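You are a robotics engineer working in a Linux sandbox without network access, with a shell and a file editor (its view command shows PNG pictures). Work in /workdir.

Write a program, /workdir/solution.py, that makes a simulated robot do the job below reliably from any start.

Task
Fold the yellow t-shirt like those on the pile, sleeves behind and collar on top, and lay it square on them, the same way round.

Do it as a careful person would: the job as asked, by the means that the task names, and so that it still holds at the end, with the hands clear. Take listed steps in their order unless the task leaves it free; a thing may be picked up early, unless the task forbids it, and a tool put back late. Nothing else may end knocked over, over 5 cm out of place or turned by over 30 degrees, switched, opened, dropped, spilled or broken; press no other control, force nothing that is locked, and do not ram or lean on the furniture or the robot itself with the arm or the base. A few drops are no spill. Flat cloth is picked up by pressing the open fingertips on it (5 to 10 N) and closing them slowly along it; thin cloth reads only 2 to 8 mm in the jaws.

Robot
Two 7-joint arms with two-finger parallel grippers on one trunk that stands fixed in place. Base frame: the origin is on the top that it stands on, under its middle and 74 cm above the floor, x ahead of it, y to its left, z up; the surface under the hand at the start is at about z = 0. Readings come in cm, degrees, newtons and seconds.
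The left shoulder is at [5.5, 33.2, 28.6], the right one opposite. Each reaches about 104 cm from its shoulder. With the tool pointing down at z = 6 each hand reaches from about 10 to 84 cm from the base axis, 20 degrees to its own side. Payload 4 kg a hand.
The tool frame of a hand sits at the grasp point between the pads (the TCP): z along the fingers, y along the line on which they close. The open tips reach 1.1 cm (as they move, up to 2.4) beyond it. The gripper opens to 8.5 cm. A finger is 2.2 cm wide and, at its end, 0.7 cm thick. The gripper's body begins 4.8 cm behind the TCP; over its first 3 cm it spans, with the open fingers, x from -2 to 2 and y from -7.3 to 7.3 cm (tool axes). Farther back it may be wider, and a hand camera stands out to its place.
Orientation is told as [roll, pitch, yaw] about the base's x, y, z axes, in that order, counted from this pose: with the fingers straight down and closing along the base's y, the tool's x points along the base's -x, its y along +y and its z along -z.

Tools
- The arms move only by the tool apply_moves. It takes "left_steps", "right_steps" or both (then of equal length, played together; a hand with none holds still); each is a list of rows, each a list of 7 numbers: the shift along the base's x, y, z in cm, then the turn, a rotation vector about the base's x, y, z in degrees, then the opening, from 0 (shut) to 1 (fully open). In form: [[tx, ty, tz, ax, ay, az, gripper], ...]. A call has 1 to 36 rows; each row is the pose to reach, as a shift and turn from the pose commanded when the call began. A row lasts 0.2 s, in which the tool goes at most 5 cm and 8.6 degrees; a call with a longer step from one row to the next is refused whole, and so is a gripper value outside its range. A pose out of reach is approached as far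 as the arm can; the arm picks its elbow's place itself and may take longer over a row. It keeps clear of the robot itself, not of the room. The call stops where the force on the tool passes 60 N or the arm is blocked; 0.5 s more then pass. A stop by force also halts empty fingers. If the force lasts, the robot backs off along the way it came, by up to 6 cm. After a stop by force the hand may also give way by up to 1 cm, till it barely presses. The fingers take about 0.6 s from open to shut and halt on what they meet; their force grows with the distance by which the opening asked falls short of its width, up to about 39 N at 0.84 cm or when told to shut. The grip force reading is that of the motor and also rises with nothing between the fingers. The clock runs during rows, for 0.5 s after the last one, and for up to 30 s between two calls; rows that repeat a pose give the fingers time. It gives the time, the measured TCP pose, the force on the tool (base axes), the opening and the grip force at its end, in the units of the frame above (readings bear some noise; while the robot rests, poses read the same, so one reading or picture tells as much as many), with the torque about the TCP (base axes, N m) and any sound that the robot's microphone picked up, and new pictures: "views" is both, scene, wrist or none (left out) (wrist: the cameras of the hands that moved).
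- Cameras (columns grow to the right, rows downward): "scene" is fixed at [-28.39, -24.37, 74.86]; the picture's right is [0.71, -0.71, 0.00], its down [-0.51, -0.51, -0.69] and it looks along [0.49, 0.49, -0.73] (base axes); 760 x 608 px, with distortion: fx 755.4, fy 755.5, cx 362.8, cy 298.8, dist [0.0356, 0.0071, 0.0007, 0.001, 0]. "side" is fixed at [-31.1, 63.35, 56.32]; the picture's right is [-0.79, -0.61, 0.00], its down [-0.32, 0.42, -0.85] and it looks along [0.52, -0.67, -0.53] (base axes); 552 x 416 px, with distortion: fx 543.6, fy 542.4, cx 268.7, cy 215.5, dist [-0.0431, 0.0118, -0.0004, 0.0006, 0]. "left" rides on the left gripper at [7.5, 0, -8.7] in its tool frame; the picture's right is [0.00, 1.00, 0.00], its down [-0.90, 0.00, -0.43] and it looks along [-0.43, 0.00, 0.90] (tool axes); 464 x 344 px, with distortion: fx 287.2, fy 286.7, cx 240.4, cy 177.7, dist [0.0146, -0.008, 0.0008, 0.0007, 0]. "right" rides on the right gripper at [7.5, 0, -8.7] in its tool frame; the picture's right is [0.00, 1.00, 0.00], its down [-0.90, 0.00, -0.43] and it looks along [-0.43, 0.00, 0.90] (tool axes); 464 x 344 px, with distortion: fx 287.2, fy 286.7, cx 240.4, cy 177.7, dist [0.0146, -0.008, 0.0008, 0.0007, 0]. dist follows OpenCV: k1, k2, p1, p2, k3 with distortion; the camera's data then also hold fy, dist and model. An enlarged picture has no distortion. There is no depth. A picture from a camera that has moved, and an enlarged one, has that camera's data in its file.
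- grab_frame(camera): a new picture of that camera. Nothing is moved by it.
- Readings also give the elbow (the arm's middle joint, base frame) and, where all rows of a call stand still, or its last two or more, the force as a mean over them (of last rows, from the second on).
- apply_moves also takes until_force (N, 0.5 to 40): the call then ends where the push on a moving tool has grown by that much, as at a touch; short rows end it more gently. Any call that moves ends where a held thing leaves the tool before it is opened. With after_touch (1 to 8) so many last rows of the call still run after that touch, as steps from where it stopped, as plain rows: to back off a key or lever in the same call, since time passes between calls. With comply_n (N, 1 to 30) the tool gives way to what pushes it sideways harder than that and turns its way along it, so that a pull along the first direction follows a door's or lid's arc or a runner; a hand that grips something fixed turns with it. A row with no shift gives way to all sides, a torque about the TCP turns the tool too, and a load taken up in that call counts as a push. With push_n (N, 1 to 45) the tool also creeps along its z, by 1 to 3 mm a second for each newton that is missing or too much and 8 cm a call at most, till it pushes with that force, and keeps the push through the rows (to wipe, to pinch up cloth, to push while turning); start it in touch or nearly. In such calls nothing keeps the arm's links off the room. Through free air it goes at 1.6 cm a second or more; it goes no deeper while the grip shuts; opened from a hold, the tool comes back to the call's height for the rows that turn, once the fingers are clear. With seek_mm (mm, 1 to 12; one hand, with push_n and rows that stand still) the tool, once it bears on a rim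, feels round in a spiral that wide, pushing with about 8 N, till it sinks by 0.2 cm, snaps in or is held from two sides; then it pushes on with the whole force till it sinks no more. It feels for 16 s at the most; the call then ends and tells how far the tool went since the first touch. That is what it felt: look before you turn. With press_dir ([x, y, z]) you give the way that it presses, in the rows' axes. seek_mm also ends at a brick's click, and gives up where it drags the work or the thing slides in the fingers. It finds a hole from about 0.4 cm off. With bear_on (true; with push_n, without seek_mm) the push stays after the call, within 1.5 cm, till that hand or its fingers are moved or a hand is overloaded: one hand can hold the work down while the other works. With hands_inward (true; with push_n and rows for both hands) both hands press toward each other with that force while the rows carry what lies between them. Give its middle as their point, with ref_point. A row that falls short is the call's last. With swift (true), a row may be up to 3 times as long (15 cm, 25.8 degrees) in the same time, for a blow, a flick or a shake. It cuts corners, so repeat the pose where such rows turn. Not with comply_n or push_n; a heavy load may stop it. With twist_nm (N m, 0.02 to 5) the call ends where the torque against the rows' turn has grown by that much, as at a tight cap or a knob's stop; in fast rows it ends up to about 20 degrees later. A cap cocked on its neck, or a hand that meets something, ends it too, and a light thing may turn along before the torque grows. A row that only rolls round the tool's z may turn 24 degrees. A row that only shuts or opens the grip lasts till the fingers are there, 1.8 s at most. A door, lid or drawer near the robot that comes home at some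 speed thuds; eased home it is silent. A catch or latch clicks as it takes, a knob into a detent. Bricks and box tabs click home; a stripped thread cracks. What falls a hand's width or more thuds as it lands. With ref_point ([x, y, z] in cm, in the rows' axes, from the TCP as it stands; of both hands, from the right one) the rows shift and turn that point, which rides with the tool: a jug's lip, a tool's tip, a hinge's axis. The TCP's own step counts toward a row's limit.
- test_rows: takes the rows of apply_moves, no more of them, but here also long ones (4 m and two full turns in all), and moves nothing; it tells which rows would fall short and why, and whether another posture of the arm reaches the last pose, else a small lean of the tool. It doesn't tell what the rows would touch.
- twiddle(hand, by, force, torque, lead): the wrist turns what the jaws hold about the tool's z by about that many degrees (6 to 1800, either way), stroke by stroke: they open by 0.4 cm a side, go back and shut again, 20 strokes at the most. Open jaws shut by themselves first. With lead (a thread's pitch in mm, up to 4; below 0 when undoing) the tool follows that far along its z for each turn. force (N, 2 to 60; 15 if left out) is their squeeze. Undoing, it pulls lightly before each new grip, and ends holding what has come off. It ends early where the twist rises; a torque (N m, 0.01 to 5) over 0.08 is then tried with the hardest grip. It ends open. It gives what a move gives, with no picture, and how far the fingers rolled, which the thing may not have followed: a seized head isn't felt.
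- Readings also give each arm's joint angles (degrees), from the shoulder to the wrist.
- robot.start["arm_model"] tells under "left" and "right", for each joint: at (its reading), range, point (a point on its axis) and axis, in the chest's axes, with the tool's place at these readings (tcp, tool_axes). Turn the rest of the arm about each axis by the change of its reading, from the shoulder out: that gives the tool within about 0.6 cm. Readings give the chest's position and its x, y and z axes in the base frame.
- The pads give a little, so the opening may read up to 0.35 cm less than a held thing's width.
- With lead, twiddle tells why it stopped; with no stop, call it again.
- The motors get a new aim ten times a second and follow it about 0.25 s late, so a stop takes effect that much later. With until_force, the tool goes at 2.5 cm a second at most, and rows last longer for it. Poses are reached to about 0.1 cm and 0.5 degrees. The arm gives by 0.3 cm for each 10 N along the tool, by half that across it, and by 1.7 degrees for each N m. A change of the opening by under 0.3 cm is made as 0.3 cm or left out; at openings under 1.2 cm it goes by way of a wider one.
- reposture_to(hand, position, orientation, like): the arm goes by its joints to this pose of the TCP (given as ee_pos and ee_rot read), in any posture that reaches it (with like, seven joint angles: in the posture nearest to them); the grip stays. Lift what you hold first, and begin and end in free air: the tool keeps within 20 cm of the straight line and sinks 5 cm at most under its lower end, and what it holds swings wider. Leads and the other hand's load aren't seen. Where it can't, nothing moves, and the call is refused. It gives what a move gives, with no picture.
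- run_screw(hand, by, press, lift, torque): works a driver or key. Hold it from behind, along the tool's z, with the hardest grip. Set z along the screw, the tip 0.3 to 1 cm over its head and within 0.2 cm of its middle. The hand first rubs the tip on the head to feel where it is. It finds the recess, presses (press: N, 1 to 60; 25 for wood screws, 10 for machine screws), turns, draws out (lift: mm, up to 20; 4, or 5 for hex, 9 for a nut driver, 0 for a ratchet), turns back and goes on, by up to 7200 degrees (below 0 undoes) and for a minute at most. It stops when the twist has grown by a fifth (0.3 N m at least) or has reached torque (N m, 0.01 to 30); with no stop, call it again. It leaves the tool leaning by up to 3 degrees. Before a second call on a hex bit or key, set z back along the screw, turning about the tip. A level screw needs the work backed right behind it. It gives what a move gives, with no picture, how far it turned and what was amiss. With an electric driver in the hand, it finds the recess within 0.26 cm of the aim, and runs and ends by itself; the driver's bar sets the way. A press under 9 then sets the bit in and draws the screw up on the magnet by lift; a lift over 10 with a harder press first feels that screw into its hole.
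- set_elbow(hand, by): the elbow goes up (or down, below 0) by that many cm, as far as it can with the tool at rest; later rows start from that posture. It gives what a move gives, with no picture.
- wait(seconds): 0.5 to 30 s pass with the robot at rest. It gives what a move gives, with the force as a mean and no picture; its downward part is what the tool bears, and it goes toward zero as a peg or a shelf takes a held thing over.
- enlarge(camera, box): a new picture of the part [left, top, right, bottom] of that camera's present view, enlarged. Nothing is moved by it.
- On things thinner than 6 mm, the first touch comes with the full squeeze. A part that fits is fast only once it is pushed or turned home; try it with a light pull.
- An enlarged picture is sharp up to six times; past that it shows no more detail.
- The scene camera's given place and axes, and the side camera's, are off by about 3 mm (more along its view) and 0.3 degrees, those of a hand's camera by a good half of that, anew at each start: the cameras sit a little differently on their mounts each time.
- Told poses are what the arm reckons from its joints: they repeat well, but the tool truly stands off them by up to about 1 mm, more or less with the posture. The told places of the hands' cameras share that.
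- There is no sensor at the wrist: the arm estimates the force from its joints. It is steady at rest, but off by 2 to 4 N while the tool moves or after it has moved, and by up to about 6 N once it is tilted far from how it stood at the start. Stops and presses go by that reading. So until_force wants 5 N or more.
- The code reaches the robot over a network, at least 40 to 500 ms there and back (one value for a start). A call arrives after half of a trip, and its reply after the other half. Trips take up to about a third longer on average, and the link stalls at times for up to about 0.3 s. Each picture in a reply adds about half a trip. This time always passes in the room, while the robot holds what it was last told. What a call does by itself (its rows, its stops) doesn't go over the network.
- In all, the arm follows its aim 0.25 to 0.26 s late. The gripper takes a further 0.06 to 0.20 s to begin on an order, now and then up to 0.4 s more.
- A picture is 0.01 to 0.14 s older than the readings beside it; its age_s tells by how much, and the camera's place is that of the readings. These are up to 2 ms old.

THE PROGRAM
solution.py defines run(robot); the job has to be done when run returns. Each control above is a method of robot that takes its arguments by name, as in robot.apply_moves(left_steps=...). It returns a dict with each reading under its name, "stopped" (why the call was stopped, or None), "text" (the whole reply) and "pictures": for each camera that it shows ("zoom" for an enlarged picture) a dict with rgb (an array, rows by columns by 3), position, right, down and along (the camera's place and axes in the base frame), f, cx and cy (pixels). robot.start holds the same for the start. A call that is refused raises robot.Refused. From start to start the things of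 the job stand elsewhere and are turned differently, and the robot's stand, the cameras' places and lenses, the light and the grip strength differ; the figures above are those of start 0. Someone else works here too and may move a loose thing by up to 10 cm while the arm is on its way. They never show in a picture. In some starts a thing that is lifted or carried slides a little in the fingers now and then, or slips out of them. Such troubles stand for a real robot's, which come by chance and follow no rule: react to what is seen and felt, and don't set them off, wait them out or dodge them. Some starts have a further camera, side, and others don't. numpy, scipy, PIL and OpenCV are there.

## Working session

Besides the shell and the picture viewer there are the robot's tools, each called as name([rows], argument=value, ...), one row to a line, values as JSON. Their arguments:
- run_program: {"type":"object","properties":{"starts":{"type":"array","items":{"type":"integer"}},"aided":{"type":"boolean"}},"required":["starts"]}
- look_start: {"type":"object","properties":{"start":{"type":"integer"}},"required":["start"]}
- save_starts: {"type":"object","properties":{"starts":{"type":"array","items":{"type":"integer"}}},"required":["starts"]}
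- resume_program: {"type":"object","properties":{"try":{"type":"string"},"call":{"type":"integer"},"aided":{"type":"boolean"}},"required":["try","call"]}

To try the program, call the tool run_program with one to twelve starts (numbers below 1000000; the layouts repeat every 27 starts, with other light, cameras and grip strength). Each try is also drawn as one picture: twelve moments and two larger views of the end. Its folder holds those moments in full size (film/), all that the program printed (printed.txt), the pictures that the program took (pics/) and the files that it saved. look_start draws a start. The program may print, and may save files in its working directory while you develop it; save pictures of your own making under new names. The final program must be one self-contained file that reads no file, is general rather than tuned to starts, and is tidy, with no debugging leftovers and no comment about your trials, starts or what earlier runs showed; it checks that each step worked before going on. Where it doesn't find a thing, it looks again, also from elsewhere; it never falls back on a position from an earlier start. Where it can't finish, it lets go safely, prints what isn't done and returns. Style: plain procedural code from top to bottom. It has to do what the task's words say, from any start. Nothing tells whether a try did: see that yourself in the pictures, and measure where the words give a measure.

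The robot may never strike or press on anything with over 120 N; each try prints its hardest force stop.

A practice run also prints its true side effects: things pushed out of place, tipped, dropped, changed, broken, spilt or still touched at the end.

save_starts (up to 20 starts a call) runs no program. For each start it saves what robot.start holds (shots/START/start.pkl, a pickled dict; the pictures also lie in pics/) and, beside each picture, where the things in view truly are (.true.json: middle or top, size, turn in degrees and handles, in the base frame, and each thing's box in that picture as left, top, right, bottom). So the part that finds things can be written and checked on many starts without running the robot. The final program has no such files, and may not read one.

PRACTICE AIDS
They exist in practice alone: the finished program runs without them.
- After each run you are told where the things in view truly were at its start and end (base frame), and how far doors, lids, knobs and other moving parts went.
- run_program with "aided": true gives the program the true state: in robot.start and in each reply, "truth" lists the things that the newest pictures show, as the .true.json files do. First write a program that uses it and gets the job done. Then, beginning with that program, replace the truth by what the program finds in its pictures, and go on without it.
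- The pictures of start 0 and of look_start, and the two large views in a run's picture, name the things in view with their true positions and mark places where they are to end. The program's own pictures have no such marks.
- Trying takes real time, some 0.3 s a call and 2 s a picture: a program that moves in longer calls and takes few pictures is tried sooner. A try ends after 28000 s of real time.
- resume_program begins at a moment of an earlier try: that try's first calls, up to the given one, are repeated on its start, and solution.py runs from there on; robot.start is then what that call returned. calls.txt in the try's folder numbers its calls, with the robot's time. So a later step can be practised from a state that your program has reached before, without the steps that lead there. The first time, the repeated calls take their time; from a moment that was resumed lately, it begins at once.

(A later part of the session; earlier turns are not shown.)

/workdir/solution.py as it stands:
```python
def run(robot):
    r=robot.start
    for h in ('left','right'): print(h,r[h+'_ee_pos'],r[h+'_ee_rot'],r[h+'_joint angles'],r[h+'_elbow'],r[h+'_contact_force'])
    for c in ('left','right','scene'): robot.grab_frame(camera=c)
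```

```bash
cd /workdir && cat dev/job.py
```

```text
from plans import *

# ---------------------------------------------------------------- looking

def ring(centre, radius, height=0.0):
    return at_height(centre + np.r_[[(0, 0)], radius * toward(np.arange(0, 360, 45))], height)


def survey():
    """Look all round for the wall and the table's edges; gives the rough places of the shirt and the pile."""
    robot, own = now["robot"], []
    first = [seen_by(camera, robot.start) for camera in robot.start["pictures"]]
    body = np.concatenate([TRUNK] + [np.r_[np.c_[balls(hand, joints_now(hand)), RADII], now[hand]["model"]["column"]] for hand in HANDS])
    normals = toward(np.arange(0, 360, 22.5))
    room["walls"] = (normals, (body[:, :2] @ normals.T + body[:, 3:]).max(0) + 4)    # till the wall is known, the arms stay drawn in
    for ways, lead in (((45, 315, 225, 135), 2.5), ((90, 0, 270, 180), 1.2)):
        for way in ways:
            own += look_at(at_height([far * toward(way + aside) for far in (15, 30, 45, 60) for aside in range(-40, 41, 20)], 0), 66, 0.1)
        wall = find_wall(first + own, lead)
        if wall:
            room["walls"] = (wall[0][None], np.array([wall[1]]))
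            yellow, light = map_table(own)
            note('survey', [], round(heading(wall[0])), wall[1], np.round(now['dbg']), peak_of(yellow), peak_of(light))
            return peak_of(yellow), peak_of(light)
    raise Trouble("the wall behind the table doesn't show")


def find_pile(guess):
    """Measure the pile from a picture and, the first time, its height by touch."""
    used, top = [], room.get("pile", {}).get("top")
    for radius in (15, 15, 24, 32):
        pictures = look_at(ring(guess, radius, 3), 2.4 * radius, used=used)
        used += pictures
        pile = pictures and pile_outline(pictures[0], guess, (top or 4) - 0.9)
        if pile and top is None:
            top = press_on({"path": at_height([pile["middle"]] * 2, [9, 3]), "closing": heading(pile["way"])}, 5)
            pile = pile_outline(pictures[0], pile["middle"], top - 0.9)
        if pile and np.linalg.norm(pile["middle"] - guess) < radius - 9:
            room["pile"] = dict(pile, top=top)
            note('pile', [], pile['middle'].round(1), round(heading(pile['way']), 1), pile['size'].round(1), round(top, 2), now.get('Wh'))
            return
        guess = pile["middle"] if pile else guess
    raise Trouble("the pile doesn't show")


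def find_shirt(expected, way, height, used=()):
    """The shirt as it lies now, looked for round the expected points and then farther afield; `way` is about that of its collar."""
    used, centre = list(used), (expected.min(0) + expected.max(0)) / 2
    for attempt in range(5):
        rim = expected[(expected @ toward(np.arange(0, 360, 30)).T).argmax(0)]
        rim = rim + (3 + 2 * attempt) * unit(rim - centre)
        targets = at_height(np.r_[rim, (rim + centre) / 2], 0)
        distance = 14 + 1.4 * np.linalg.norm(rim - centre, axis=1).max()
        pictures = look_at(targets, distance, used=used)
        shirt = pictures and shirt_in(pictures, centre, height)
        if shirt and 25 < len(shirt["hidden"]) and np.linalg.norm(shirt["area"].mean(0) - centre) < 8:
            pictures += look_at(np.r_[targets, at_height(shirt["hidden"][::len(shirt["hidden"]) // 24], 0)], distance, used=used + pictures)
            shirt = shirt_in(pictures, centre, height)
        used += pictures
        if shirt:
            slant = np.linalg.norm(pictures[0]["position"][:2] - shirt["area"].mean(0)) / pictures[0]["position"][2]
            note('shirt', [], len(pictures), shirt['area'].mean(0).round(1), round(len(shirt['area']) * CELL ** 2), 'hidden', len(shirt['hidden']), 'slant', round(slant, 2))
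            if (len(shirt["hidden"]) <= 25 + 25 * attempt) and slant < 0.5 + 0.15 * attempt:
                keep('look', dict(shirt, way=way, pictures=pictures))  # DEBUG
                return dict(shirt, way=way, pictures=used)
            expected = shirt["outline"]
            centre = (expected.min(0) + expected.max(0)) / 2
        else:
            expected = centre + (expected - centre) * 1.4
    raise Trouble("the shirt doesn't show whole")


# ---------------------------------------------------------------- handling cloth

def approach(grips):
    """Bring the hands over their grips; gives the plan."""
    cost, plan = plan_grips(grips)
    note('plan', [], round(cost, 1), {h: (np.round(p['path'][0], 1).tolist(), np.round(p['tools'][0][:, 2], 2).tolist(), round(heading(p['tools'][0][:, 1]) - p['closing']) % 180) for h, p in (plan or {}).items()})
    if plan is None:
        raise Trouble("the hands can't reach")
    goals = {hand: grip["joints"] for hand, grip in plan.items()}
    if len(plan) == 1:
        (hand, grip), = plan.items()
        goals[OTHER[hand]] = out_of_the_way(OTHER[hand], grip["bodies"])
    if not take_postures(goals):
        raise Trouble("the arms find no way past each other")
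    return plan


def follow(legs, speed):
    """Move through all goals, also where the robot ends a call early at a row that it can't quite reach."""
    done, count = 0, len(next(iter(legs.values())))
    while done < count and not move({hand: leg[done:] for hand, leg in legs.items()}, speed):
        if now["reply"]["stopped"] and "short" not in now["reply"]["text"]:
            return False
        apart = sum(np.linalg.norm([goal[0] - aim_now(hand)[0] for goal in leg[done:]], axis=1) for hand, leg in legs.items())
        done += apart.argmin() + 1
    return True


def withdraw(wipes):
    """Open the hands a little, stroke the pinched cloth flat by the given shifts, and lift them clear."""
    legs = {}
    for hand, wipe in wipes.items():
        tcp, tool = aim_now(hand)
        opening, end = max(0.4, now[hand]["opening"]), tcp + at_height(wipe, 0.6)
        legs[hand] = [(tcp, tool, opening), (tcp + at_height(0.6 * wipe, 0.1), tool, opening), (end, tool, opening),
                      (end + 2 * UP, tool, opening), (end + max(HOVER + 3.5 - end[2], 6) * UP, tool, 1)]
    follow(legs, 3)


def holding(hands):
    return all(now["reply"][hand + "_opening"] > 0.06 for hand in hands)


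def carry(grips, shirt):
    """Pinch the shirt, take it along the grips' paths and let go; tells whether it was held all the way."""
    plan = approach(grips)
    hand = next(iter(plan))
    if has_moved(shirt, seen_by(hand, now["robot"].grab_frame(camera=hand)), plan[hand]["path"][0, :2]):
        return False
    openings = {hand: grip.get("opening", 0.37) for hand, grip in plan.items()}
    move({hand: [fingertips_at(grip["path"][0] + z * UP, grip["tools"][0], openings[hand]) for z in (3, 1.2, 0)]
          for hand, grip in plan.items()}, 2.5)
    if not grips[0].get("press"):
        openings = dict.fromkeys(plan, 0)
        move({hand: [(aim_now(hand)[0] + 0.08 * UP, aim_now(hand)[1], 0)] for hand in plan})
    held = holding(plan) and follow({hand: [fingertips_at(tip, tool, openings[hand]) for tip, tool in zip(grip["path"][1:], grip["tools"][1:])]
                                     for hand, grip in plan.items()}, 3.5) and holding(plan)
    withdraw({hand: grip.get("wipe", np.zeros(2)) * held for hand, grip in plan.items()})
    note('carried', [], held)
    return held


def press_on(grip, force):
    """Set the open fingertips down on something and, along the grip's path, slide it; gives the height of the touch."""
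    (hand, grip), = approach([dict(grip, press=True, fussy=1)]).items()
    start, tool, opening = grip["path"][0], grip["tools"][0], grip.get("opening", 0.8)
    move({hand: [fingertips_at(at_height(start[:2], 6.5), tool, opening)]})
    table_level = fingertips_at(at_height(start[:2], 0), tool, opening)
    move({hand: [table_level]}, 1, until_force=force)
    height = now["reply"][hand + "_ee_pos"][2] - table_level[0][2]
    if np.ptp(grip["path"][:, :2], axis=0).any() or np.any(grip.get("spin", 0)):
        follow({hand: [fingertips_at(at_height(tip[:2], height - 0.05), tool, opening) for tip, tool in zip(grip["path"][1:], grip["tools"][1:])]}, 2.5)
    withdraw({hand: np.zeros(2)})
    return height


def within_reach(shirt, grips_of, fixed_end=False):
    """Slide the shirt, if need be, to where both hands can do its grips; gives the shirt as it then lies."""
    for attempt in range(6):
        cost = plan_grips(grips_of(shirt))[0]
        note('reach', [], round(cost, 1))
        if cost < 16 + 12 * attempt:
            break
        route = plan_slide(shirt, grips_of, fixed_end)
        if route is None or np.abs(route[-1] - route[0]).max() < 1:
            break
        for count in range(len(route), 1, -1):
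            grip = {"path": at_height(route[:count, :2], 1.0), "spin": route[:count, 2], "closing": 0, "press": True, "fussy": 1}
            if plan_grips([grip])[0] < 15 + 2 * count:
                break
        press_on(grip, 7)
        shirt = slid(shirt, route[count - 1])
        shirt = find_shirt(shirt["outline"], shirt["way"], shirt["height"])
    return shirt


# ---------------------------------------------------------------- the steps

def patch(frame, low, high, half):
    return spot(frame, [low, low, high, high], np.array([-1, 1, 1, -1]) * half)


def size_of(shirt):
    along, aside = within(frame_of(shirt), shirt["area"])
    return np.percentile(along, 99.9), np.ptp(np.percentile(aside, (0.1, 99.9)))


def sleeve_tips(shirt, frame):
    """The middles of the outermost ends to the left and to the right."""
    aside = within(frame, shirt["area"])[1]
    return np.array([shirt["area"][side * aside > (side * aside).max() - 1.6].mean(0) for side in SIDES])


def lay_out(shirt, frame):
    """Take the crumpled shirt by its sleeves and lay it out face down; its collar part is then still doubled over."""
    def grips_of(shirt):
        sleeves = sleeves_in_heap(shirt) if size_of(shirt)[1] < 1.5 * SPAN else None
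        return lay_grips(frame, *(sleeves or (sleeve_tips(shirt, frame_of(shirt)), [heading(shirt["way"]) + 90] * 2)))

    for _ in range(4):
        if size_of(shirt)[1] < 1.5 * SPAN and sleeves_in_heap(shirt) is None:
            shirt = find_shirt(shirt["outline"], shirt["way"], shirt["height"], shirt["pictures"])
        shirt = within_reach(shirt, grips_of, fixed_end=True)
        note('=== lay')
        held = carry(grips_of(shirt), shirt)
        shirt = find_shirt(np.r_[patch(frame, DRAG, DRAG + SLEEVE_LINE, BODY), patch(frame, 33, 37, SPAN)] if held else shirt["outline"], frame[1], 0.5)
        length, width = size_of(shirt)
        note('laid', [], round(length, 1), round(width, 1), 'print', len(shirt['print']) * CELL ** 2)
        if width > 1.75 * SPAN and length > SLEEVE_LINE - 4:
            return shirt
    raise Trouble("the shirt isn't laid out")


def spread(shirt, place):
    """Open the doubled collar part and pull the shirt smooth."""
    for _ in range(3):
        frame = frame_of(shirt)
        reach = np.median(ends_at(shirt, frame, np.arange(-12, 13, 2))[:, 0])
        if reach > (LENGTH + SLEEVE_LINE) / 2 - 2:
            break
        asides = np.median(edges_at(shirt, frame, np.arange(2, 6)), axis=0) - 2 * SIDES
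        pinches = spot(frame, ends_at(shirt, frame, asides)[:, 1] + 0.6, asides)
        drag = np.clip(within(place, frame[0])[0], 4, DRAG + 2)
        note('=== spread', [], round(reach, 1), round(drag, 1))
        carry(spread_grips(frame[1], pinches, min(reach, SLEEVE_LINE + 1), drag), shirt)
        shirt = find_shirt(np.r_[patch(frame, -drag, LENGTH - drag, BODY), patch(frame, 22 - drag, 32 - drag, SPAN)], frame[1], 0.4)
    else:
        raise Trouble("the shirt isn't spread")
    for _ in range(2):
        frame = frame_of(shirt)
        note('spread size', [], np.round(size_of(shirt), 1), neck_of(shirt, frame))
        if size_of(shirt)[0] > LENGTH - 1:
            break
        grips = smooth_grips(frame[1], spot(frame, ends_at(shirt, frame, SIDES * 9.5)[:, 0] - 0.8, SIDES * 9.5))
        if plan_grips(grips)[1] is None:
            break
        note('=== smooth', [], variant('press', 'pinch'))
        carry(grips, shirt)
        shirt = find_shirt(np.r_[shirt["outline"], shirt["outline"] + 3 * frame[1]], frame[1], 0.4)
    note('smooth size', [], np.round(size_of(shirt), 1))
    return shirt


def middle_line(shirt, folded, half):
    """The frame through the middles of hem and collar; with one side folded, the hem's is `half` in from the other edge."""
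    frame = frame_of(shirt)
    edges = np.median(edges_at(shirt, frame, np.arange(2, 9)), axis=0)
    if folded:
        frame = (spot(frame, 0, edges[SIDES != folded][0] + folded * half), frame[1])
    neck = neck_of(shirt, frame)
    note('neck', [], neck is not None and np.round(within(frame, neck), 1), edges.round(1))
    return (frame if neck is None else (frame[0], unit(neck - frame[0]))), np.ptp(edges) / 2


def fold_sides(shirt):
    """Fold each side in, with its sleeve."""
    frame, half = middle_line(shirt, 0, 0)
    widths, folded = FOLD_AT, 0
    for side in SIDES[np.argsort(off_pile(sleeve_tips(shirt, frame)))]:
        column = int(side < 0)
        for attempt in range(3):
            tip = sleeve_tips(shirt, frame)[column]
            along, aside = within(frame, tip)
            while off_pile(tip) < 3.5 and side * aside > BODY + 2:
                aside -= side * 0.5
                along = ends_at(shirt, frame, aside).mean()
                tip = spot(frame, along, aside)
            corner = edges_at(shirt, frame, 2)[0, column] - side * 0.4
            corner = spot(frame, ends_at(shirt, frame, corner - side * 1.5)[0, 1] + 1.4, corner)
            note('=== side', [], side, np.round([*within(frame, tip), *within(frame, corner)], 1), np.round(widths, 1))
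            held = carry(side_grips(frame, side, (tip, corner), widths), shirt)
            shirt = find_shirt(shirt["outline"][side * within(frame, shirt["outline"])[1] < (11 if held else SPAN + 5)], frame[1], 0.6)
            edges = side * edges_at(shirt, frame, np.arange(2, 33, 2))[:, column]
            note('side edges', [], edges.round(1))
            if edges.max() < BODY - 1:
                break
            frame = frame if folded else middle_line(shirt, side, half)[0]
        else:
            raise Trouble("a side isn't folded in")
        if not folded:
            folded, frame = side, middle_line(shirt, side, half)[0]
            reached = side * edges_at(shirt, frame, np.arange(2, 33, 2))[:, column]
            note('reached', [], reached.round(1))
            widths = FOLD_AT + np.clip(FOLD_AT - [np.median(reached[9:]), np.median(reached[:4])], -2, 2) / 2
    return shirt


def fold_in_half(shirt):
    """Fold the hem up to the shoulders."""
    def grips_of(shirt):
        frame = frame_of(shirt)
        edges = edges_at(shirt, frame, [1.5, 2.5]).mean(0)
        offsets = SIDES * max(np.ptp(edges) / 2 - 2.2, 6)
        pinches = spot(frame, ends_at(shirt, frame, edges.mean() + offsets)[:, 1] + 1, edges.mean() + offsets)
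        middle = np.median(edges_at(shirt, frame, np.arange(24, 33)), axis=0).mean()
        return half_grips(frame[1], pinches, spot(frame, LENGTH - 7, middle + 1.03 * offsets))

    for _ in range(3):
        shirt = within_reach(shirt, grips_of)
        frame = frame_of(shirt)
        note('=== half', [], np.round(size_of(shirt), 1), np.ptp(edges_at(shirt, frame, np.arange(2, 33, 3)), axis=1).round(1))
        held = carry(grips_of(shirt), shirt)
        shirt = find_shirt(patch(frame, LENGTH / 2 - 1 if held else 0, LENGTH + 1, 10), frame[1], 1.2)
        note('stack', [], np.round(size_of(shirt), 1))
        if size_of(shirt)[0] < 0.7 * LENGTH:
            return shirt
    raise Trouble("the shirt isn't folded in half")


def put_on_pile(shirt):
    """Lay the folded shirt on the pile, face up."""
    def grips_of(shirt):
        frame = frame_of(shirt)
        edges = edges_at(shirt, frame, [2, 3, 4]).mean(0)
        asides = edges.mean() + SIDES * max(np.ptp(edges) / 2 - 2.2, 6)
        pinches = spot(frame, ends_at(shirt, frame, asides)[:, 1] + 1, asides)
        return pile_grips(frame[1], pinches, 1.03 * asides, np.clip(size_of(shirt)[0], 18, 21))

    find_pile(room["pile"]["middle"])
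    for _ in range(3):
        shirt = within_reach(shirt, grips_of, fixed_end=True)
        note('=== transfer', [], np.round(size_of(shirt), 1))
        held = carry(grips_of(shirt), shirt)
        pile = room["pile"]
        shirt = find_shirt(ring(pile["middle"], 13)[:, :2] if held else shirt["outline"], pile["way"] if held else shirt["way"], 1.0)
        if off_pile(shirt["area"].mean(0)) < 0:
            return shirt
    raise Trouble("the folded shirt isn't on the pile")


def misfit(shirt):
    """How far the shirt's middle is off the pile's, along and aside, and by how many degrees it is turned."""
    pile, frame = room["pile"], frame_of(shirt)
    middle = spot(frame, size_of(shirt)[0] / 2, 0)
    return np.array([*within((pile["middle"], pile["way"]), middle), wrapped(heading(frame[1]) - heading(pile["way"]))])


def run(robot):
    now.update(robot=robot, reply=robot.start)
    read_arms(robot.start)
    try:
        heap, pile = survey()
        find_pile(pile)
        chart_reach()
        place = choose_frame()
        note('place', [], spot(place, LENGTH / 2, 0).round(), round(heading(place[1])), [round(plan_grips(g)[0]) for g in usual_steps(place)])
        shirt = find_shirt(ring(heap, 12)[:, :2], place[1], 1.2)
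        shirt = lay_out(shirt, place)
        shirt = spread(shirt, place)
        shirt = fold_sides(shirt)
        shirt = fold_in_half(shirt)
        shirt = put_on_pile(shirt)
        note('RESULT', [], misfit(shirt).round(1), np.round(size_of(shirt), 1))
    except (Trouble, robot.Refused) as trouble:
        print("Not done:", trouble)
        note('TROUBLE', [], trouble)
    except Exception:  # DEBUG
        note('CRASH', [], traceback.format_exc()[-900:])  # DEBUG
```

```bash
cd /workdir && cat dev/see.py; cat dev/note.py; cat dev/build.py
```

```text
from arm import *

# ---------------------------------------------------------------- finding the room and the pile

MAP = 90                               # half the side of the room's map, which has cells of 1 cm
CELL = 0.2                             # side of a cell in close views


def top_view(picture, centre, half, cell, height=0.0):
    """A picture as if seen from straight above: the cells' places, their colours and which of them it shows."""
    steps = np.arange(-half, half, cell)
    places = np.stack(np.meshgrid(steps, steps, indexing="ij"), -1) + centre
    pixels = project(picture, at_height(places, height(places) if callable(height) else height))[0].astype(np.float32)
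    smooth = cv2.GaussianBlur(picture["rgb"].astype(np.float32), (0, 0), max(0.7, 1.6 * cell))
    return places, cv2.remap(smooth, pixels, None, cv2.INTER_LINEAR) + 2, cv2.remap(picture["clear"], pixels, None, cv2.INTER_NEAREST) > 0


def blueness(colours):
    """About 0.5 for grey, less for warm colours and least for yellow."""
    return colours[..., 2] / (colours[..., 0] + colours[..., 1])


def disc(radius):
    return np.hypot(*np.ogrid[-int(radius):int(radius) + 1, -int(radius):int(radius) + 1]) <= radius


def largest_blob(mask):
    labels, count = ndimage.label(mask)
    return ndimage.binary_fill_holes(labels == np.bincount(labels.ravel())[1:].argmax() + 1) if count else mask


def grey_cells(places, colours, shown):
    """The cells that have the colour of the table round the robot's foot."""
    near = shown & (np.linalg.norm(places, axis=-1) < 35)
    if near.sum() < 100:
        return np.zeros_like(shown)
    light, blue = colours.sum(-1), blueness(colours)
    return shown & (blue > 0.82 * np.percentile(blue[near], 85)) & (light > 0.35 * np.percentile(light[near], 70))


def find_wall(pictures, lead):
    """Normal and distance of the wall, from the dark line where the table meets it; None if no line leads the others enough."""
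    normals = toward(np.arange(0, 360, 1.5))
    votes = np.zeros((len(normals), 2 * MAP))
    for picture in pictures:
        places, colours, shown = top_view(picture, (0, 0), MAP, 0.5)
        dip = cv2.morphologyEx(np.log(colours.sum(-1)), cv2.MORPH_BLACKHAT, disc(7).astype(np.uint8))
        line = ndimage.binary_erosion(grey_cells(places, colours, shown), disc(5)) & (dip > 0.05)
        for row, distances in zip(votes, normals @ places[line].T):
            row += np.histogram(distances, 2 * MAP, (0, MAP), weights=np.minimum(dip[line], 0.25))[0]
    votes = ndimage.uniform_filter1d(votes, 3)
    votes[:, :50] = 0
    way, distance = np.unravel_index(votes.argmax(), votes.shape)
    now['dbg'] = (votes.max(), votes[normals @ normals[way] < 0.98].max())  # DEBUG
    return (normals[way], distance / 2) if votes.max() > lead * votes[normals @ normals[way] < 0.98].max() else None


def map_table(pictures):
    """Note how far each cell lies inside the free table top; gives maps of how yellow and how light things on it are."""
    table, yellow, light, views = np.zeros((4, 2 * MAP, 2 * MAP))
    for picture in pictures:
        places, colours, shown = top_view(picture, (0, 0), MAP, 1.0)
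        normals, distances = room["walls"]
        before = (places @ normals.T < distances).all(-1)
        grey, cloth = grey_cells(places, colours, shown) & before, shown & (blueness(colours) < 0.27)
        level = np.log(colours.sum(-1))
        floor = ndimage.minimum_filter(np.where(ndimage.binary_erosion(grey, disc(2)), ndimage.median_filter(level, 7), 99), 27)
        light += np.where(grey, np.clip(level - ndimage.maximum_filter(np.where(grey, floor, 0), 27), 0, 0.35), 0)
        table += grey
        yellow += cloth * (0.35 - blueness(colours))
        views += shown
    views_or_one = np.maximum(views, 1)
    yellow, light = ndimage.gaussian_filter(yellow / views_or_one, 4), ndimage.gaussian_filter(light / views_or_one, 5)
    apart, nearest = ndimage.distance_transform_edt(views == 0, return_indices=True)
    top = (table > 0.7 * views)[tuple(nearest)] & (apart < 12) & before
    top = largest_blob(ndimage.binary_opening(top, disc(2)))
    top = largest_blob(ndimage.binary_closing(top | (yellow > 0.4 * yellow.max()), disc(5))) & before
    free = ndimage.distance_transform_edt(top) - ndimage.distance_transform_edt(~top)
    for *middle, _, radius in (TRUNK[0], now["left"]["model"]["column"][0], now["right"]["model"]["column"][0]):
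        free = np.minimum(free, np.linalg.norm(places - middle, axis=-1) - radius + 0.5)
    room["free"] = free
    return yellow * (free > 0), light * (free > 4)


def free_around(points):
    """How far points of the table lie from its edges and from the robot's feet."""
    return ndimage.map_coordinates(room["free"], np.moveaxis(np.asarray(points) + MAP, -1, 0), order=1, cval=-MAP)


def peak_of(chart):
    return np.array(np.unravel_index(chart.argmax(), chart.shape)) - float(MAP)


def pile_outline(picture, centre, height):
    """Middle, collar direction and size of the light top of the pile, or None if it doesn't show whole."""
    places, colours, shown = top_view(picture, centre, 26, CELL, height)
    shown &= blueness(colours) > 0.36
    level = np.log(colours.sum(-1)).astype(np.float32)
    seamless = cv2.morphologyEx(level, cv2.MORPH_CLOSE, disc(4).astype(np.uint8))
    near = shown & (np.linalg.norm(places - centre, axis=-1) < 13)
    if near.sum() * CELL ** 2 < 300:
        return None
    core = largest_blob(ndimage.binary_opening(shown & (seamless > np.percentile(seamless[near], 80) - 0.12), disc(8)))
    if not 150 < core.sum() * CELL ** 2 < 600:
        return None
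    hull = cv2.fillConvexPoly(np.zeros(core.shape, np.uint8), cv2.convexHull(np.argwhere(core)[:, ::-1]), 1) > 0
    rays = places[hull].mean(0) + np.arange(0, 20, 0.1)[:, None, None] * toward(np.arange(0, 360, 1.5))
    cells = np.moveaxis(rays - places[0, 0], -1, 0) / CELL
    beyond, fall, seen = (ndimage.map_coordinates(chart.astype(float), cells, order=1) for chart in
                          (ndimage.distance_transform_edt(~hull) - ndimage.distance_transform_edt(hull), np.exp(seamless), shown))
    fall = -ndimage.gaussian_filter(fall, (1.5, 1), order=(1, 0), mode=("nearest", "wrap")) * (beyond > -4) * (beyond < 12)
    edge = ndimage.median_filter(fall.argmax(0), 5, mode="wrap"), np.arange(fall.shape[1])
    if (np.roll(seen, -3, 0)[edge] < 0.5).sum() > 12:
        return None
    blob = cv2.fillPoly(np.zeros(core.shape, np.uint8), [cells[(slice(None), *edge)][::-1].T.round().astype(np.int32)], 1) > 0
    points, inside = places[blob], ndimage.binary_erosion(blob, disc(4))
    seams = inside & (seamless - level > np.percentile((seamless - level)[inside], 97))
    collar = np.median(places[seams], axis=0) - points.mean(0)
    ways = toward(heading(collar) + np.arange(-35, 35, 0.5))
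    way = ways[np.ptp(np.percentile(points[::2] @ across(ways).T, (1, 99), axis=0), axis=0).argmin()]
    axes = np.stack([way, across(way)])
    low, high = np.percentile(rays[edge] @ axes.T, (2, 98), axis=0)
    now['dbg'] = (blob, seams, colours, np.linalg.norm(collar))  # DEBUG
    if np.linalg.norm(collar) < 3:
        return None
    return {"middle": (low + high) / 2 @ axes, "way": way, "size": high - low, "height": height}


# ---------------------------------------------------------------- finding the shirt

def off_pile(points):
    """How far places lie from the pile's edge; below 0 on it."""
    pile = room["pile"]
    beyond = np.abs((np.asarray(points) - pile["middle"]) @ np.stack([pile["way"], across(pile["way"])], 1)) - pile["size"] / 2 - 0.5
    return np.linalg.norm(np.maximum(beyond, 0), axis=-1) + np.minimum(beyond.max(-1), 0)


def bare_around(points):
    """How far the bare table reaches round these places."""
    return np.minimum(free_around(points), off_pile(points))


def ground(points, margin=0.0):
    """Height of what cloth at these places lies on."""
    return (off_pile(points) < margin) * room["pile"]["top"]


def yellow_cells(pictures, centre, half, height):
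    """Places, which of them show the shirt's colour, and which show at all; the first picture of a place counts."""
    blue = np.nan
    for picture in pictures:
        places, colours, shown = top_view(picture, centre, half, CELL, lambda places: ground(places) + height)
        blue = np.where(shown & np.isnan(blue), blueness(colours), blue)
    sure = (blue < 0.22) & (free_around(places) > -6)
    return places, (blue < 0.31) & ndimage.binary_dilation(sure, disc(3)), ~np.isnan(blue)


def shirt_in(pictures, centre, height):
    """The shirt's area, outline and print as points, and the parts of its outline that may be hidden; None if it doesn't show."""
    places, cloth, shown = yellow_cells(pictures, centre, 44, height)
    blob = largest_blob(ndimage.binary_opening(ndimage.binary_closing(cloth, disc(2)), disc(2)))
    if blob.sum() * CELL ** 2 < 60:
        return None
    contour = max(cv2.findContours(blob.astype(np.uint8), cv2.RETR_EXTERNAL, cv2.CHAIN_APPROX_NONE)[0], key=len)[:, 0]
    return {"area": places[blob], "outline": evenly(places[contour[:, 1], contour[:, 0]]), "height": height,
            "print": places[blob & ~cloth & shown],
            "hidden": places[ndimage.binary_dilation(blob, disc(1)) & ~blob & ~shown & (free_around(places) > 1.5)]}


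def evenly(outline):
    """A closed outline, smoothed, anticlockwise and with four points to the cm."""
    outline = ndimage.gaussian_filter1d(outline, 1.5, axis=0, mode="wrap")
    if (across(outline) * np.roll(outline, -1, 0)).sum() < 0:
        outline = outline[::-1]
    closed = np.r_[outline, outline[:1]]
    along = np.r_[0, np.linalg.norm(np.diff(closed, axis=0), axis=1).cumsum()]
    return np.stack([np.interp(np.arange(0, along[-1], 0.25), along, closed[:, i]) for i in (0, 1)], 1)


def has_moved(shirt, picture, centre):
    """Whether a close picture shows the shirt elsewhere than it was."""
    places, cloth, shown = yellow_cells([picture], centre, 9, shirt["height"])
    inside = np.zeros(cloth.shape, np.uint8)
    cv2.fillPoly(inside, [((shirt["outline"] - places[0, 0]) / CELL)[:, ::-1].round().astype(np.int32)], 1)
    gained = cloth & ~ndimage.binary_dilation(inside, disc(12))
    lost = shown & ~cloth & ndimage.binary_erosion(inside, disc(9), border_value=1)
    note('moved?', [], gained.sum() * CELL ** 2, lost.sum() * CELL ** 2, shown.sum() * CELL ** 2)
    return (gained.sum() + lost.sum()) * CELL ** 2 > 12 + len(shirt["print"]) * CELL ** 2


def farthest(points, origin):
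    return points[np.linalg.norm(points - origin, axis=1).argmax()]


def sleeves_in_heap(shirt):
    """Pinches and closing directions for the sleeves of a crumpled shirt, the one that goes left first; None if no cuff shows."""
    outline, area = shirt["outline"], shirt["area"]
    best = (-NEVER, None)
    for count in range(24, 44):        # a cuff shows as a straight edge between two square corners
        ends = np.roll(outline, -count, 0)
        inward = across(unit(ends - outline))
        bulge = np.ptp([((np.roll(outline, -k, 0) - outline) * inward).sum(1) for k in range(2, count - 1)], axis=0)
        squareness = np.minimum((unit(np.roll(outline, 5, 0) - outline) * inward).sum(1), (unit(np.roll(ends, -5, 0) - ends) * inward).sum(1))
        score = squareness - 1.5 * bulge
        i = score.argmax()
        best = max(best, (score[i], np.array([outline[i], ends[i]]), inward[i]), key=lambda found: found[0])
    score, cuff, inward = best
    note('cuff score', [], round(score, 2))
    if score < 0.35:
        return None
    middle = cuff.mean(0)
    core = area[cKDTree(outline).query(area)[0] > 2.0]        # leaves out narrow tips, such as the collar's
    lobe = farthest(core, middle)
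    collar = farthest(outline[np.linalg.norm(outline - lobe, axis=1) > 5], middle)
    leftward = across(unit(lobe - middle))
    collar_side = np.sign((collar - lobe) @ leftward)
    corner = cuff[(collar_side * cuff @ leftward).argmax()]
    pinches = [lobe + 1.4 * unit(lobe - middle), corner + 1.2 * unit(middle - corner) - 0.1 * inward]
    closings = [heading(leftward), heading(inward)]
    return np.array(pinches)[::int(collar_side)], np.array(closings)[::int(collar_side)]


def spot(frame, along, aside):
    """A place on the table, from a frame: the middle of the hem and the way to the collar."""
    origin, way = frame
    return origin + np.asarray(along, float)[..., None] * way + np.asarray(aside, float)[..., None] * across(way)


def within(frame, points):
    """Places as their distances along and aside in a frame."""
    origin, way = frame
    return (points - origin) @ way, (points - origin) @ across(way)


def extents(values, keys, rows):
    """The highest and the lowest of the values whose keys lie near each of the rows."""
    near = [values[np.abs(keys - row) < max(0.6, np.abs(keys - row).min() + 0.3)] for row in np.atleast_1d(rows)]
    return np.array([(part.max(), part.min()) for part in near])


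def ends_at(shirt, frame, asides):
    """Where the shirt ends toward the collar and toward the hem, at these distances aside."""
    return extents(*within(frame, shirt["area"]), asides)


def edges_at(shirt, frame, alongs):
    """Where the shirt ends to the left and to the right, at these distances along."""
    return extents(*within(frame, shirt["area"])[::-1], alongs)


def frame_of(shirt):
    """The frame that the shirt's straight edges give, with about the expected way."""
    chords, angle = np.roll(shirt["outline"], -20, 0) - shirt["outline"], heading(shirt["way"])
    for width in (25, 15, 10, 10):
        off = (heading(chords) - angle + 45) % 90 - 45
        angle += np.average(off, weights=np.exp(-(off / width) ** 2))
    frame = (shirt["area"].mean(0), toward(angle))
    foot = np.median(ends_at(shirt, frame, np.arange(-5, 6))[:, 1])
    return spot(frame, foot, np.median(edges_at(shirt, frame, foot + np.arange(3, 14)), axis=0).mean()), frame[1]


def neck_of(shirt, frame):
    """The middle between the two tips of the collar, or None if they don't show."""
    hull = shirt["outline"][np.sort(cv2.convexHull(shirt["outline"].astype(np.float32), returnPoints=False)[:, 0])]
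    middles, widths = (hull + np.roll(hull, 1, 0)) / 2, np.linalg.norm(hull - np.roll(hull, 1, 0), axis=1)
    along, aside = within(frame, middles)
    fits = (along > 28) & (np.abs(aside) < 4.5) & (widths > 6.5) & (widths < 13)
    return middles[fits][along[fits].argmax()] if fits.any() else None
import time, os, traceback
def note(tag, hands=(), *more):
    r = now['reply']; now.setdefault('t0', time.time())
    with open('log.txt', 'a') as f:
        print(f"[{time.time()-now['t0']:.0f}s t={r['t']}]", tag, *more, 'STOP '+str(r['stopped'])[:120] if r['stopped'] and hands else '', file=f)
        if tag != 'hop':
            for h in hands: print('    ', h, r[h+'_ee_pos'], r[h+'_ee_rot'], 'F', r[h+'_contact_force'], 'open', r[h+'_opening'], np.round(r[h+'_joint angles']).astype(int).tolist(), file=f)
        if hands and 'short' in r['text']: print('     SHORT', [l for l in r['text'].split('\n') if 'short' in l], file=f)
        for t in r.get('truth', []) or []:
            if 'yellow' in t['name']:
                if t != now.get('Y') and tag != 'hop': print('     own', t['own_corners'], 'neck', t['neck'], 'open', t['lies_open'], 'top', t['top_z'], file=f)
                now['Y'] = t
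            if 'white' in t['name']: now['Wh'] = (t['centre'], t['yaw'] + 90)
def keep(tag, shirt, **more):
    import pickle
    now['kept'] = now.get('kept', 0) + 1
    pickle.dump((tag, shirt, room, now.get('Y'), more), open(f"state{now['kept']:02d}.pkl", 'wb'))
def variant(*options):
    try: return options[int(os.getcwd().split('start')[-1].split('_')[0]) // 27 % len(options)]
    except ValueError: return options[0]
# python dev/build.py [final] : joins the parts into solution.py
import sys,re
final='final' in sys.argv; out=''
for name in ('arm','see','plans','job'):
    t=open(f'/workdir/dev/{name}.py').read()
    t=re.sub(r'^from (arm|see|plans) import \*\n+','',t)
    t=t.replace("exec(open('/workdir/dev/note.py').read())  # DEBUG\n",'' if final else '\n\n'+open('/workdir/dev/note.py').read())
    out+=t.rstrip()+'\n\n\n'
if final: out=''.join(l for l in out.splitlines(True) if '# DEBUG' not in l and not l.strip().startswith('note('))
open('/workdir/solution.py','w').write(out.rstrip()+'\n'); compile(out,'solution','exec'); print(len(out.splitlines()),'lines')
```

```bash
cd /workdir && ls runs | tail -40 && cat dev/brief.py dev/states.py dev/fake.py && cat /tmp/dry.py && cat /tmp/rooms.py && ls /tmp/*.pkl | head -80
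```

```text
011_start86
012_start113
012_start140
012_start167
012_start194
012_start221
012_start248
012_start275
012_start302
012_start32
012_start5
012_start59
012_start86
013_start27
013_start28
013_start29
013_start30
013_start31
013_start34
013_start39
013_start45
013_start47
013_start49
013_start50
013_start52
014_start103
014_start104
014_start54
014_start56
014_start60
014_start61
014_start66
014_start72
014_start82
014_start85
014_start90
014_start91
015_start82
016_start66
017_start104
import sys,glob,re
ds=sorted(glob.glob('/workdir/runs/'+sys.argv[1]+'_start*'),key=lambda d:int(d.split('start')[-1])%27)
pat=sys.argv[2] if len(sys.argv)>2 and sys.argv[2] else r'place|slide plan|===|laid|size|stack|RESULT|TROUBLE|CRASH|carried False|reach |plan 1000'
for d in ds:
    s=d.split('start')[-1]
    if sys.argv[3:] and s not in sys.argv[3:]: continue
    L=open(d+'/log.txt').read().split('\n'); T=[l for l in L if l.startswith('[')]
    print('#',s,int(s)%27,T[-1].split(']')[0]+']',' | '.join(re.sub(r'\s+',' ',re.sub(r' \{.*','',l.split('] ',1)[1])).strip().replace('[ ','[').replace('. ',' ').replace('.]',']') for l in T if re.match(pat,l.split('] ',1)[1]) or re.search('size',l.split('] ',1)[1][:12]) and 'size' in pat))
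import sys,glob,re,pickle; sys.path.insert(0,'/workdir/dev')
from see import *
# each kept look of a run as a top view, collar way up:  run slice size px per_row [starts]
sel=eval('np.s_['+sys.argv[2]+']'); S=float(sys.argv[3]); px=int(sys.argv[4]); per=int(sys.argv[5]); rows=[]
ds=sorted(glob.glob('/workdir/runs/'+sys.argv[1]+'_start*'),key=lambda d:int(d.split('start')[-1])%27)
if sys.argv[6:]: ds=[d for d in ds if d.split('start')[-1] in sys.argv[6:]]
for d in ds:
    fs=sorted(glob.glob(d+'/state*.pkl')); o=[]
    for f in (fs[sel] if isinstance(sel,slice) else [fs[i] for i in np.atleast_1d(sel) if -len(fs)<=i<len(fs)]):
        tag,sh,rm,Y,more=pickle.load(open(f,'rb')); room.update(rm); a=sh['way']; b=across(a); c=(sh['area'].min(0)+sh['area'].max(0))/2; p=rm['pile']
        if off_pile(c)<0: c=p['middle']
        g=np.linspace(S/2,-S/2,px); pl=c+g[:,None,None]*a+g[None,:,None]*b
        uv=project(sh['pictures'][0],at_height(pl,(off_pile(c)<0)*p['top']+sh['height']))[0].astype(np.float32); v=cv2.remap(sh['pictures'][0]['rgb'],uv,None,cv2.INTER_LINEAR).astype(float)
        v=np.clip(v*(215/max(1,np.percentile(v.max(2),95))),0,255).astype(np.uint8)
        to=lambda q:(np.stack([(q-c)@b,(q-c)@a],-1)*-px/S+px/2).astype(np.int32)
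        cv2.polylines(v,[to(spot((p['middle'],p['way']),np.array([1,1,-1,-1])*p['size'][0]/2,np.array([1,-1,-1,1])*p['size'][1]/2))],True,(255,0,255),1)
        cv2.putText(v,d.split('start')[-1]+' '+f[-6:-4],(3,14),0,0.5,(255,0,0),1); o.append(v)
    if o: rows.append(o)
n=max(map(len,rows)); z=np.zeros((px,px,3),np.uint8); rows=[np.hstack(r+[z]*(n-len(r))) for r in rows]
while len(rows)%per: rows.append(0*rows[0])
cv2.imwrite('/workdir/dev/v.png',np.vstack([np.hstack(rows[k:k+per]) for k in range(0,len(rows),per)])[...,::-1])
# kinematic stand-in for the robot, to catch bugs before a run
import sys,os,copy; sys.path.insert(0,'/workdir/dev')
import numpy as np, common, kin
from scipy.spatial.transform import Rotation as Rot
class Fake:
    class Refused(Exception): pass
    def __init__(s,i):
        s.start=common.load(i); s.start['truth']=list(common.truth(i).values()); s.r=dict(s.start); s.q={h:np.array(s.r[h+'_joint angles']) for h in('left','right')}
    def rep(s,dt):
        s.r=dict(s.r); s.r['t']=round(s.r['t']+dt,1)
        for h,q in s.q.items():
            p,R,_,_=kin.fk(h,q); s.r[h+'_ee_pos']=np.round(p,2).tolist(); s.r[h+'_ee_rot']=np.round(Rot.from_matrix(R@kin.R0).as_euler('xyz',degrees=True),1).tolist(); s.r[h+'_joint angles']=np.round(q,1).tolist()
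        return s.r
    def reposture_to(s,hand,position,orientation,like):
        s.q[hand]=np.array(like); return s.rep(2)
    def apply_moves(s,**k):
        for h in s.q:
            if h+'_steps' in k:
                rows=np.array(k[h+'_steps']); assert len(rows)<=36; d=np.diff(np.r_[np.zeros((1,7)),rows],axis=0); assert np.linalg.norm(d[:,:3],axis=1).max()<=5
                p,R,_,_=kin.fk(h,s.q[h])
                for r in rows: s.q[h],e=kin.ik(h,s.q[h],p+r[:3],Rot.from_rotvec(r[3:6],degrees=True).as_matrix()@R)
        return s.rep(0.5+0.2*len(rows))
    def grab_frame(s,camera): return s.r
import sys,os,time; sys.path.insert(0,'/tmp')
from rooms import *
import job
def shape(frame,half,h):
    poly=np.array(half+[(a,-t) for a,t in half[::-1]],float); P=spot(frame,poly[:,0],poly[:,1]); c=P.mean(0)
    g=np.arange(-40,40,CELL); pl=np.stack(np.meshgrid(g,g,indexing='ij'),-1)+c; m=cv2.fillPoly(np.zeros(pl.shape[:2],np.uint8),[((P-pl[0,0])/CELL)[:,::-1].round().astype(np.int32)],1)
    ct=max(cv2.findContours(m,cv2.RETR_EXTERNAL,cv2.CHAIN_APPROX_NONE)[0],key=len)[:,0]
    return dict(area=pl[m>0],outline=evenly(pl[ct[:,1],ct[:,0]]),height=h,print=np.zeros((0,2)),hidden=[],way=frame[1],pictures=[])
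TT=[(0,13.8),(21,14.5),(22,21),(29,23),(36,12),(38.5,5),(37,0.1)]
for s in map(int,sys.argv[1:]):
    now.clear(); room.clear(); heap=setup(s); os.makedirs(f'/tmp/d_start{s}',exist_ok=True); os.chdir(f'/tmp/d_start{s}'); open('log.txt','w'); t0=time.time()
    if s==47: heap=pickle.load(open('/tmp/room29.pkl','rb'))[1]
    W={'shirt':dict(heap,way=toward(0),pictures=[]),'n':0}
    def cf():
        f=f'/tmp/frame{s}.pkl'
        if not os.path.exists(f):
            chart_reach(); pickle.dump((choose_frame(),now['left']['reach'],now['right']['reach']),open(f,'wb'))
        W['place'],now['left']['reach'],now['right']['reach']=pickle.load(open(f,'rb')); return W['place']
    def fs(expected,way,h,used=()):
        c=expected.mean(0); job.look_at(job.ring(c,np.linalg.norm(expected-c,axis=1).max()),45); return dict(W['shirt'],way=way)
    def carry(grips,shirt,real=W.setdefault('c',getattr(job,'_c',job.carry))):
        real(grips,shirt); W['n']+=1; n=W['n']; pl=W['place']
        if n==1: W['shirt']=shape((spot(pl,12,0),pl[1]),[(0,14),(16,14.5),(21,21),(24,22.5),(24,0.1)],.5)
        if n==2: W['shirt']=shape(pl,TT,.5)
        if n==3:
            sd=np.sign(within(pl,grips[0]['path'][0,:2])[1]); sh=W['shirt']; k=sd*within(pl,sh['area'])[1]<8.8; o=sh['outline']; a,t=within(pl,o)
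            W['shirt']=dict(sh,area=sh['area'][k],outline=evenly(spot(pl,a,sd*np.minimum(sd*t,8.8))))
        if n==4: W['shirt']=shape(pl,[(0,8.3),(36,8.8),(38.5,5),(37,0.1)],.5)
        if n==5: f=frame_of(shirt); W['shirt']=shape((spot(f,19,0),f[1]),[(0,8.8),(17,8.8),(19.5,5),(18,0.1)],.5)
        if n==6: p=room['pile']; W['shirt']=shape((p['middle']-9.7*p['way'],p['way']),[(0,8.8),(17,8.8),(19.5,5),(18,0.1)],.5)
        return True
    def po(grip,force,real=getattr(job,'_p',job.press_on)):
        real(grip,force); W['shirt']=slid(W['shirt'],np.r_[grip['path'][-1,:2],grip['spin'][-1]])
    if not hasattr(job,'_c'): job._c,job._p=job.carry,job.press_on
    job.carry,job.press_on,job.find_shirt,job.choose_frame=carry,po,fs,cf
    job.survey=lambda:(np.zeros(2),0); job.find_pile=lambda g:0; job.chart_reach=lambda:0; job.has_moved=lambda *a:False
    job.run(now['robot'])
    L=open('log.txt').read().split('\n'); print(s,s%27,'%.0fs'%(time.time()-t0),L[-2][:200] if 'CRASH' not in ''.join(L) else '\n'.join(L[-12:]))
    print('    ',' | '.join(re.sub(r' \{.*','',l.split('] ',1)[1]).strip() for l in L if re.search(r'\] (place|slide plan|reach |plan)',l)),flush=True)
import sys,glob,pickle,re,os; sys.path.insert(0,'/workdir/dev'); os.chdir('/tmp')
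from plans import *; from fake import Fake; from walls import *
def setup(s):
    f=f'/tmp/room{s}.pkl'
    rb=Fake(s%27); now['robot']=rb; now['reply']=rb.start; read_arms(rb.start)
    if os.path.exists(f):
        r,sh=pickle.load(open(f,'rb')); room.update(r); return sh
    P,Q,Y,W=pickle.load(open(f'/workdir/runs/013_start{s}/views.pkl','rb'))
    H=[p for p in P if p['rgb'].shape[0]==344][2:]
    w=find_wall(P,2); room['walls']=(w[0][None],np.array([w[1]])); ye,li=map_table(H)
    room['pile']=dict(pile_outline(Q[1],peak_of(li),3.2),top=4.1); sh=shirt_in([Q[0]],peak_of(ye),1.5)
    pickle.dump((dict(room),sh),open(f,'wb')); return sh
/tmp/ex29.pkl
/tmp/ex39.pkl
/tmp/ex45.pkl
/tmp/ex49.pkl
/tmp/frame27.pkl
/tmp/frame29.pkl
/tmp/frame34.pkl
/tmp/frame39.pkl
/tmp/frame45.pkl
/tmp/frame50.pkl
/tmp/heap27.pkl
/tmp/heap28.pkl
/tmp/heap29.pkl
/tmp/heap30.pkl
/tmp/heap31.pkl
/tmp/heap34.pkl
/tmp/heap39.pkl
/tmp/heap45.pkl
/tmp/heap47.pkl
/tmp/heap49.pkl
/tmp/heap50.pkl
/tmp/heap52.pkl
/tmp/mapA.pkl
/tmp/mapB.pkl
/tmp/room27.pkl
/tmp/room29.pkl
/tmp/room34.pkl
/tmp/room39.pkl
/tmp/room45.pkl
/tmp/room50.pkl
```

View /workdir/start0/pics/000_scene.png

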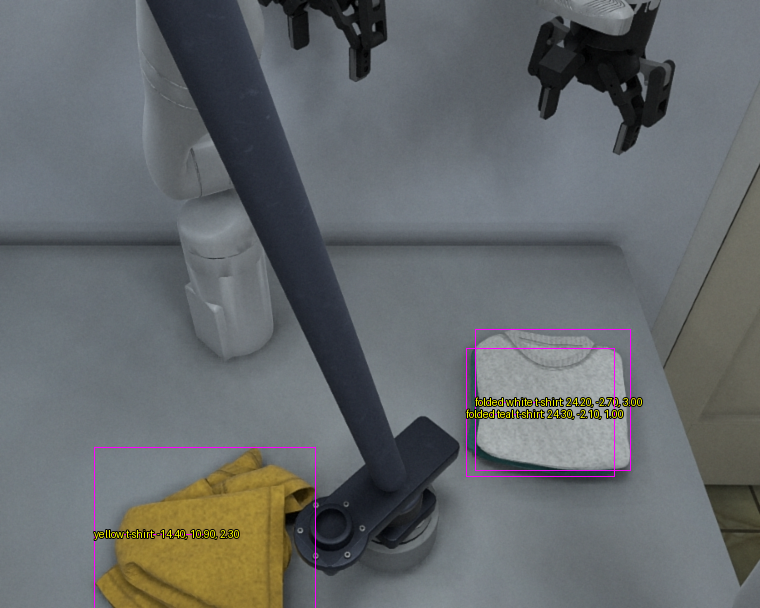

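```bash
cd /workdir && python dev/brief.py 014 && python dev/states.py 014 ':' 56 200 1 56 61 91 && python -c "
import cv2; print(cv2.imread('/workdir/dev/v.png').shape)"
```

```text
# 54 0 [995s t=224.0] place [-27 21] 128 [6, 5, 9, 1, 5] | reach 10.0 | === lay | TROUBLE the arm was stopped on its way
# 82 1 [682s t=125.8] place [-27 21] 128 [6, 5, 9, 2, 5] | TROUBLE the arm was stopped on its way
# 56 2 [2503s t=508.3] place [25 -3] 53 [12, 20, 8, 9, 7] | reach 27.9 | slide plan 23.0 3.3 [13 -14 0] [37 2 -180] 2.2 | reach 19.1 | === lay | laid 26.3 44.2 print 0.0 | === spread 26.2 12.3 | spread size [37.1 42.2] [36.18511337 11.49820925] | === smooth press | spread size [37.6 42.8] [39.80472661 15.0911254 ] | smooth size [37.6 42.8] | === side -1 [27.8 -20.7 1.9 -13 ] [8.8 8.2] | === side 1 [28.5 21.1 1.7 12.7] [8.9 8 ] | reach 8.4 | === half [37.6 15.9] [12.7 15.7 15.6 15.3 15.4 15.7 15.4 15.4 15.1 15.2 15.3] | carried False | stack [36.7 15.9] | reach 7.7 | === half [36.7 15.9] [13.2 15.6 15.1 15 15.3 15.4 15.6 15.3 15.2 14.9 14.7] | stack [18.8 15.9] | reach 37.6 | slide plan 8.6 4.7 [35 5 0] [23 -13 -180] 2.1 | reach 4.0 | === transfer [18.3 16.2] | RESULT [0.3 -0.3 0.2] [22.5 18.1]
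# 85 4 [1427s t=339.9] place [25 -3] 53 [12, 19, 8, 9, 8] | reach 1000.0 | slide plan 23.0 3.5 [10 -13 0] [36 1 165] 1.0 | reach 19.2 | === lay | laid 26.5 44.7 print 0.16000000000000003 | === spread 26.1 12.0 | spread size [35.6 43.6] [36.36171746 9.61838223] | === smooth pinch | spread size [37.3 43.6] [40.58786044 15.3976109 ] | smooth size [37.3 43.6] | === side -1 [28.4 -21.3 2.1 -14.3] [8.8 8.2] | carried False | === side -1 [27.1 -21.4 2.1 -13.5] [8.8 8.2] | carried False | === side -1 [26.8 -21.1 2.2 -12.6] [8.8 8.2] | carried False | TROUBLE a side isn't folded in
# 60 6 [1046s t=200.8] place [25 -3] 53 [13, 19, 8, 9, 7] | reach 29.3 | slide plan 23.2 2.9 [10 -14 0] [38 6 165] 0.9 | reach 20.0 | === lay | laid 27.7 43.0 print 0.04000000000000001 | === spread 27.0 12.2 | plan 1000.0 | TROUBLE the hands can't reach
# 61 7 [2052s t=419.6] place [29 5] 165 [3, 4, 6, 2, 6] | reach 18.5 | slide plan 6.6 1.8 [13 14 0] [19 14 -60] 2.5 | reach 5.7 | === lay | laid 26.0 43.3 print 0.08000000000000002 | === spread 25.4 13.8 | spread size [34.8 42.1] None | === smooth press | spread size [36.1 42.4] None | smooth size [36.1 42.4] | === side 1 [27.6 22.1 1.3 14.1] [8.8 8.2] | === side -1 [29.1 -20.2 1.5 -14.3] [9.3 8.6] | reach 5.2 | === half [36.1 16.6] [15.4 15.9 16.1 16.3 16.4 16.5 16.6 16.5 16.7 16.5 16.7] | stack [17.7 17.1] | reach 8.8 | === transfer [17.7 17.1] | RESULT [1.9 -1.3 -0.5] [21.9 20.9]
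# 90 9 [960s t=202.5] place [25 -3] 53 [10, 19, 8, 9, 7] | reach 29.7 | slide plan 22.3 3.0 [8 -15 0] [38 7 165] 1.3 | reach 20.1 | === lay | laid 27.1 42.9 print 0.08000000000000002 | === spread 26.3 13.1 | plan 1000.0 | TROUBLE the hands can't reach
# 91 10 [1544s t=327.2] place [29 15] 142 [4, 4, 6, 7, 7] | reach 1000.0 | slide plan 6.5 1.8 [12 15 0] [18 19 -75] 2.0 | reach 5.0 | === lay | laid 27.6 43.7 print 0.08000000000000002 | === spread 26.5 12.1 | spread size [37.8 42.8] [13.02368524 25.38630731] | smooth size [37.8 42.8] | === side 1 [27.9 20.1 1.9 13.9] [8.8 8.2] | === side -1 [28.7 -22.2 1.5 -13.7] [9.2 8.3] | reach 6.8 | === half [38.1 16.6] [16.1 16.4 16.6 16.6 16.6 16.6 16.6 16.6 16.6 16.7 16.6] | stack [19.3 16.5] | reach 11.5 | === transfer [19.3 16.5] | RESULT [0.8 -0.4 -0.3] [22.2 21.5]
# 66 12 [743s t=192.4] place [-23 41] 120 [23, 10, 25, 6, 30] | reach 1000.0 | slide plan 12.6 6.6 [12 -14 0] [-30 46 -90] 1.2 | reach 6.7 | === lay | TROUBLE the arm was stopped on its way
# 72 18 [2545s t=534.7] place [-21 -17] 38 [6, 8, 13, 10, 16] | reach 25.3 | slide plan 9.2 3.2 [-7 -15 0] [-19 -3 -15] 2.0 | reach 6.9 | === lay | laid 26.4 41.9 print 0.16000000000000003 | === spread 25.7 14.0 | spread size [36.7 42.3] [-4.36241202 -7.67471437] | smooth size [36.7 42.3] | === side 1 [28 20.8 1.5 14 ] [8.8 8.2] | === side -1 [27.5 -21.8 1.3 -13.7] [9.3 8.5] | plan 1000.0 | TROUBLE the hands can't reach
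# 103 22 [353s t=79.7] TROUBLE there is no room to spread the shirt
# 104 23 [945s t=206.9] place [-25 -23] -30 [10, 7, 10, 6, 13] | reach 15.2 | === lay | TROUBLE the arm was stopped on its way
(600, 2200, 3)
```

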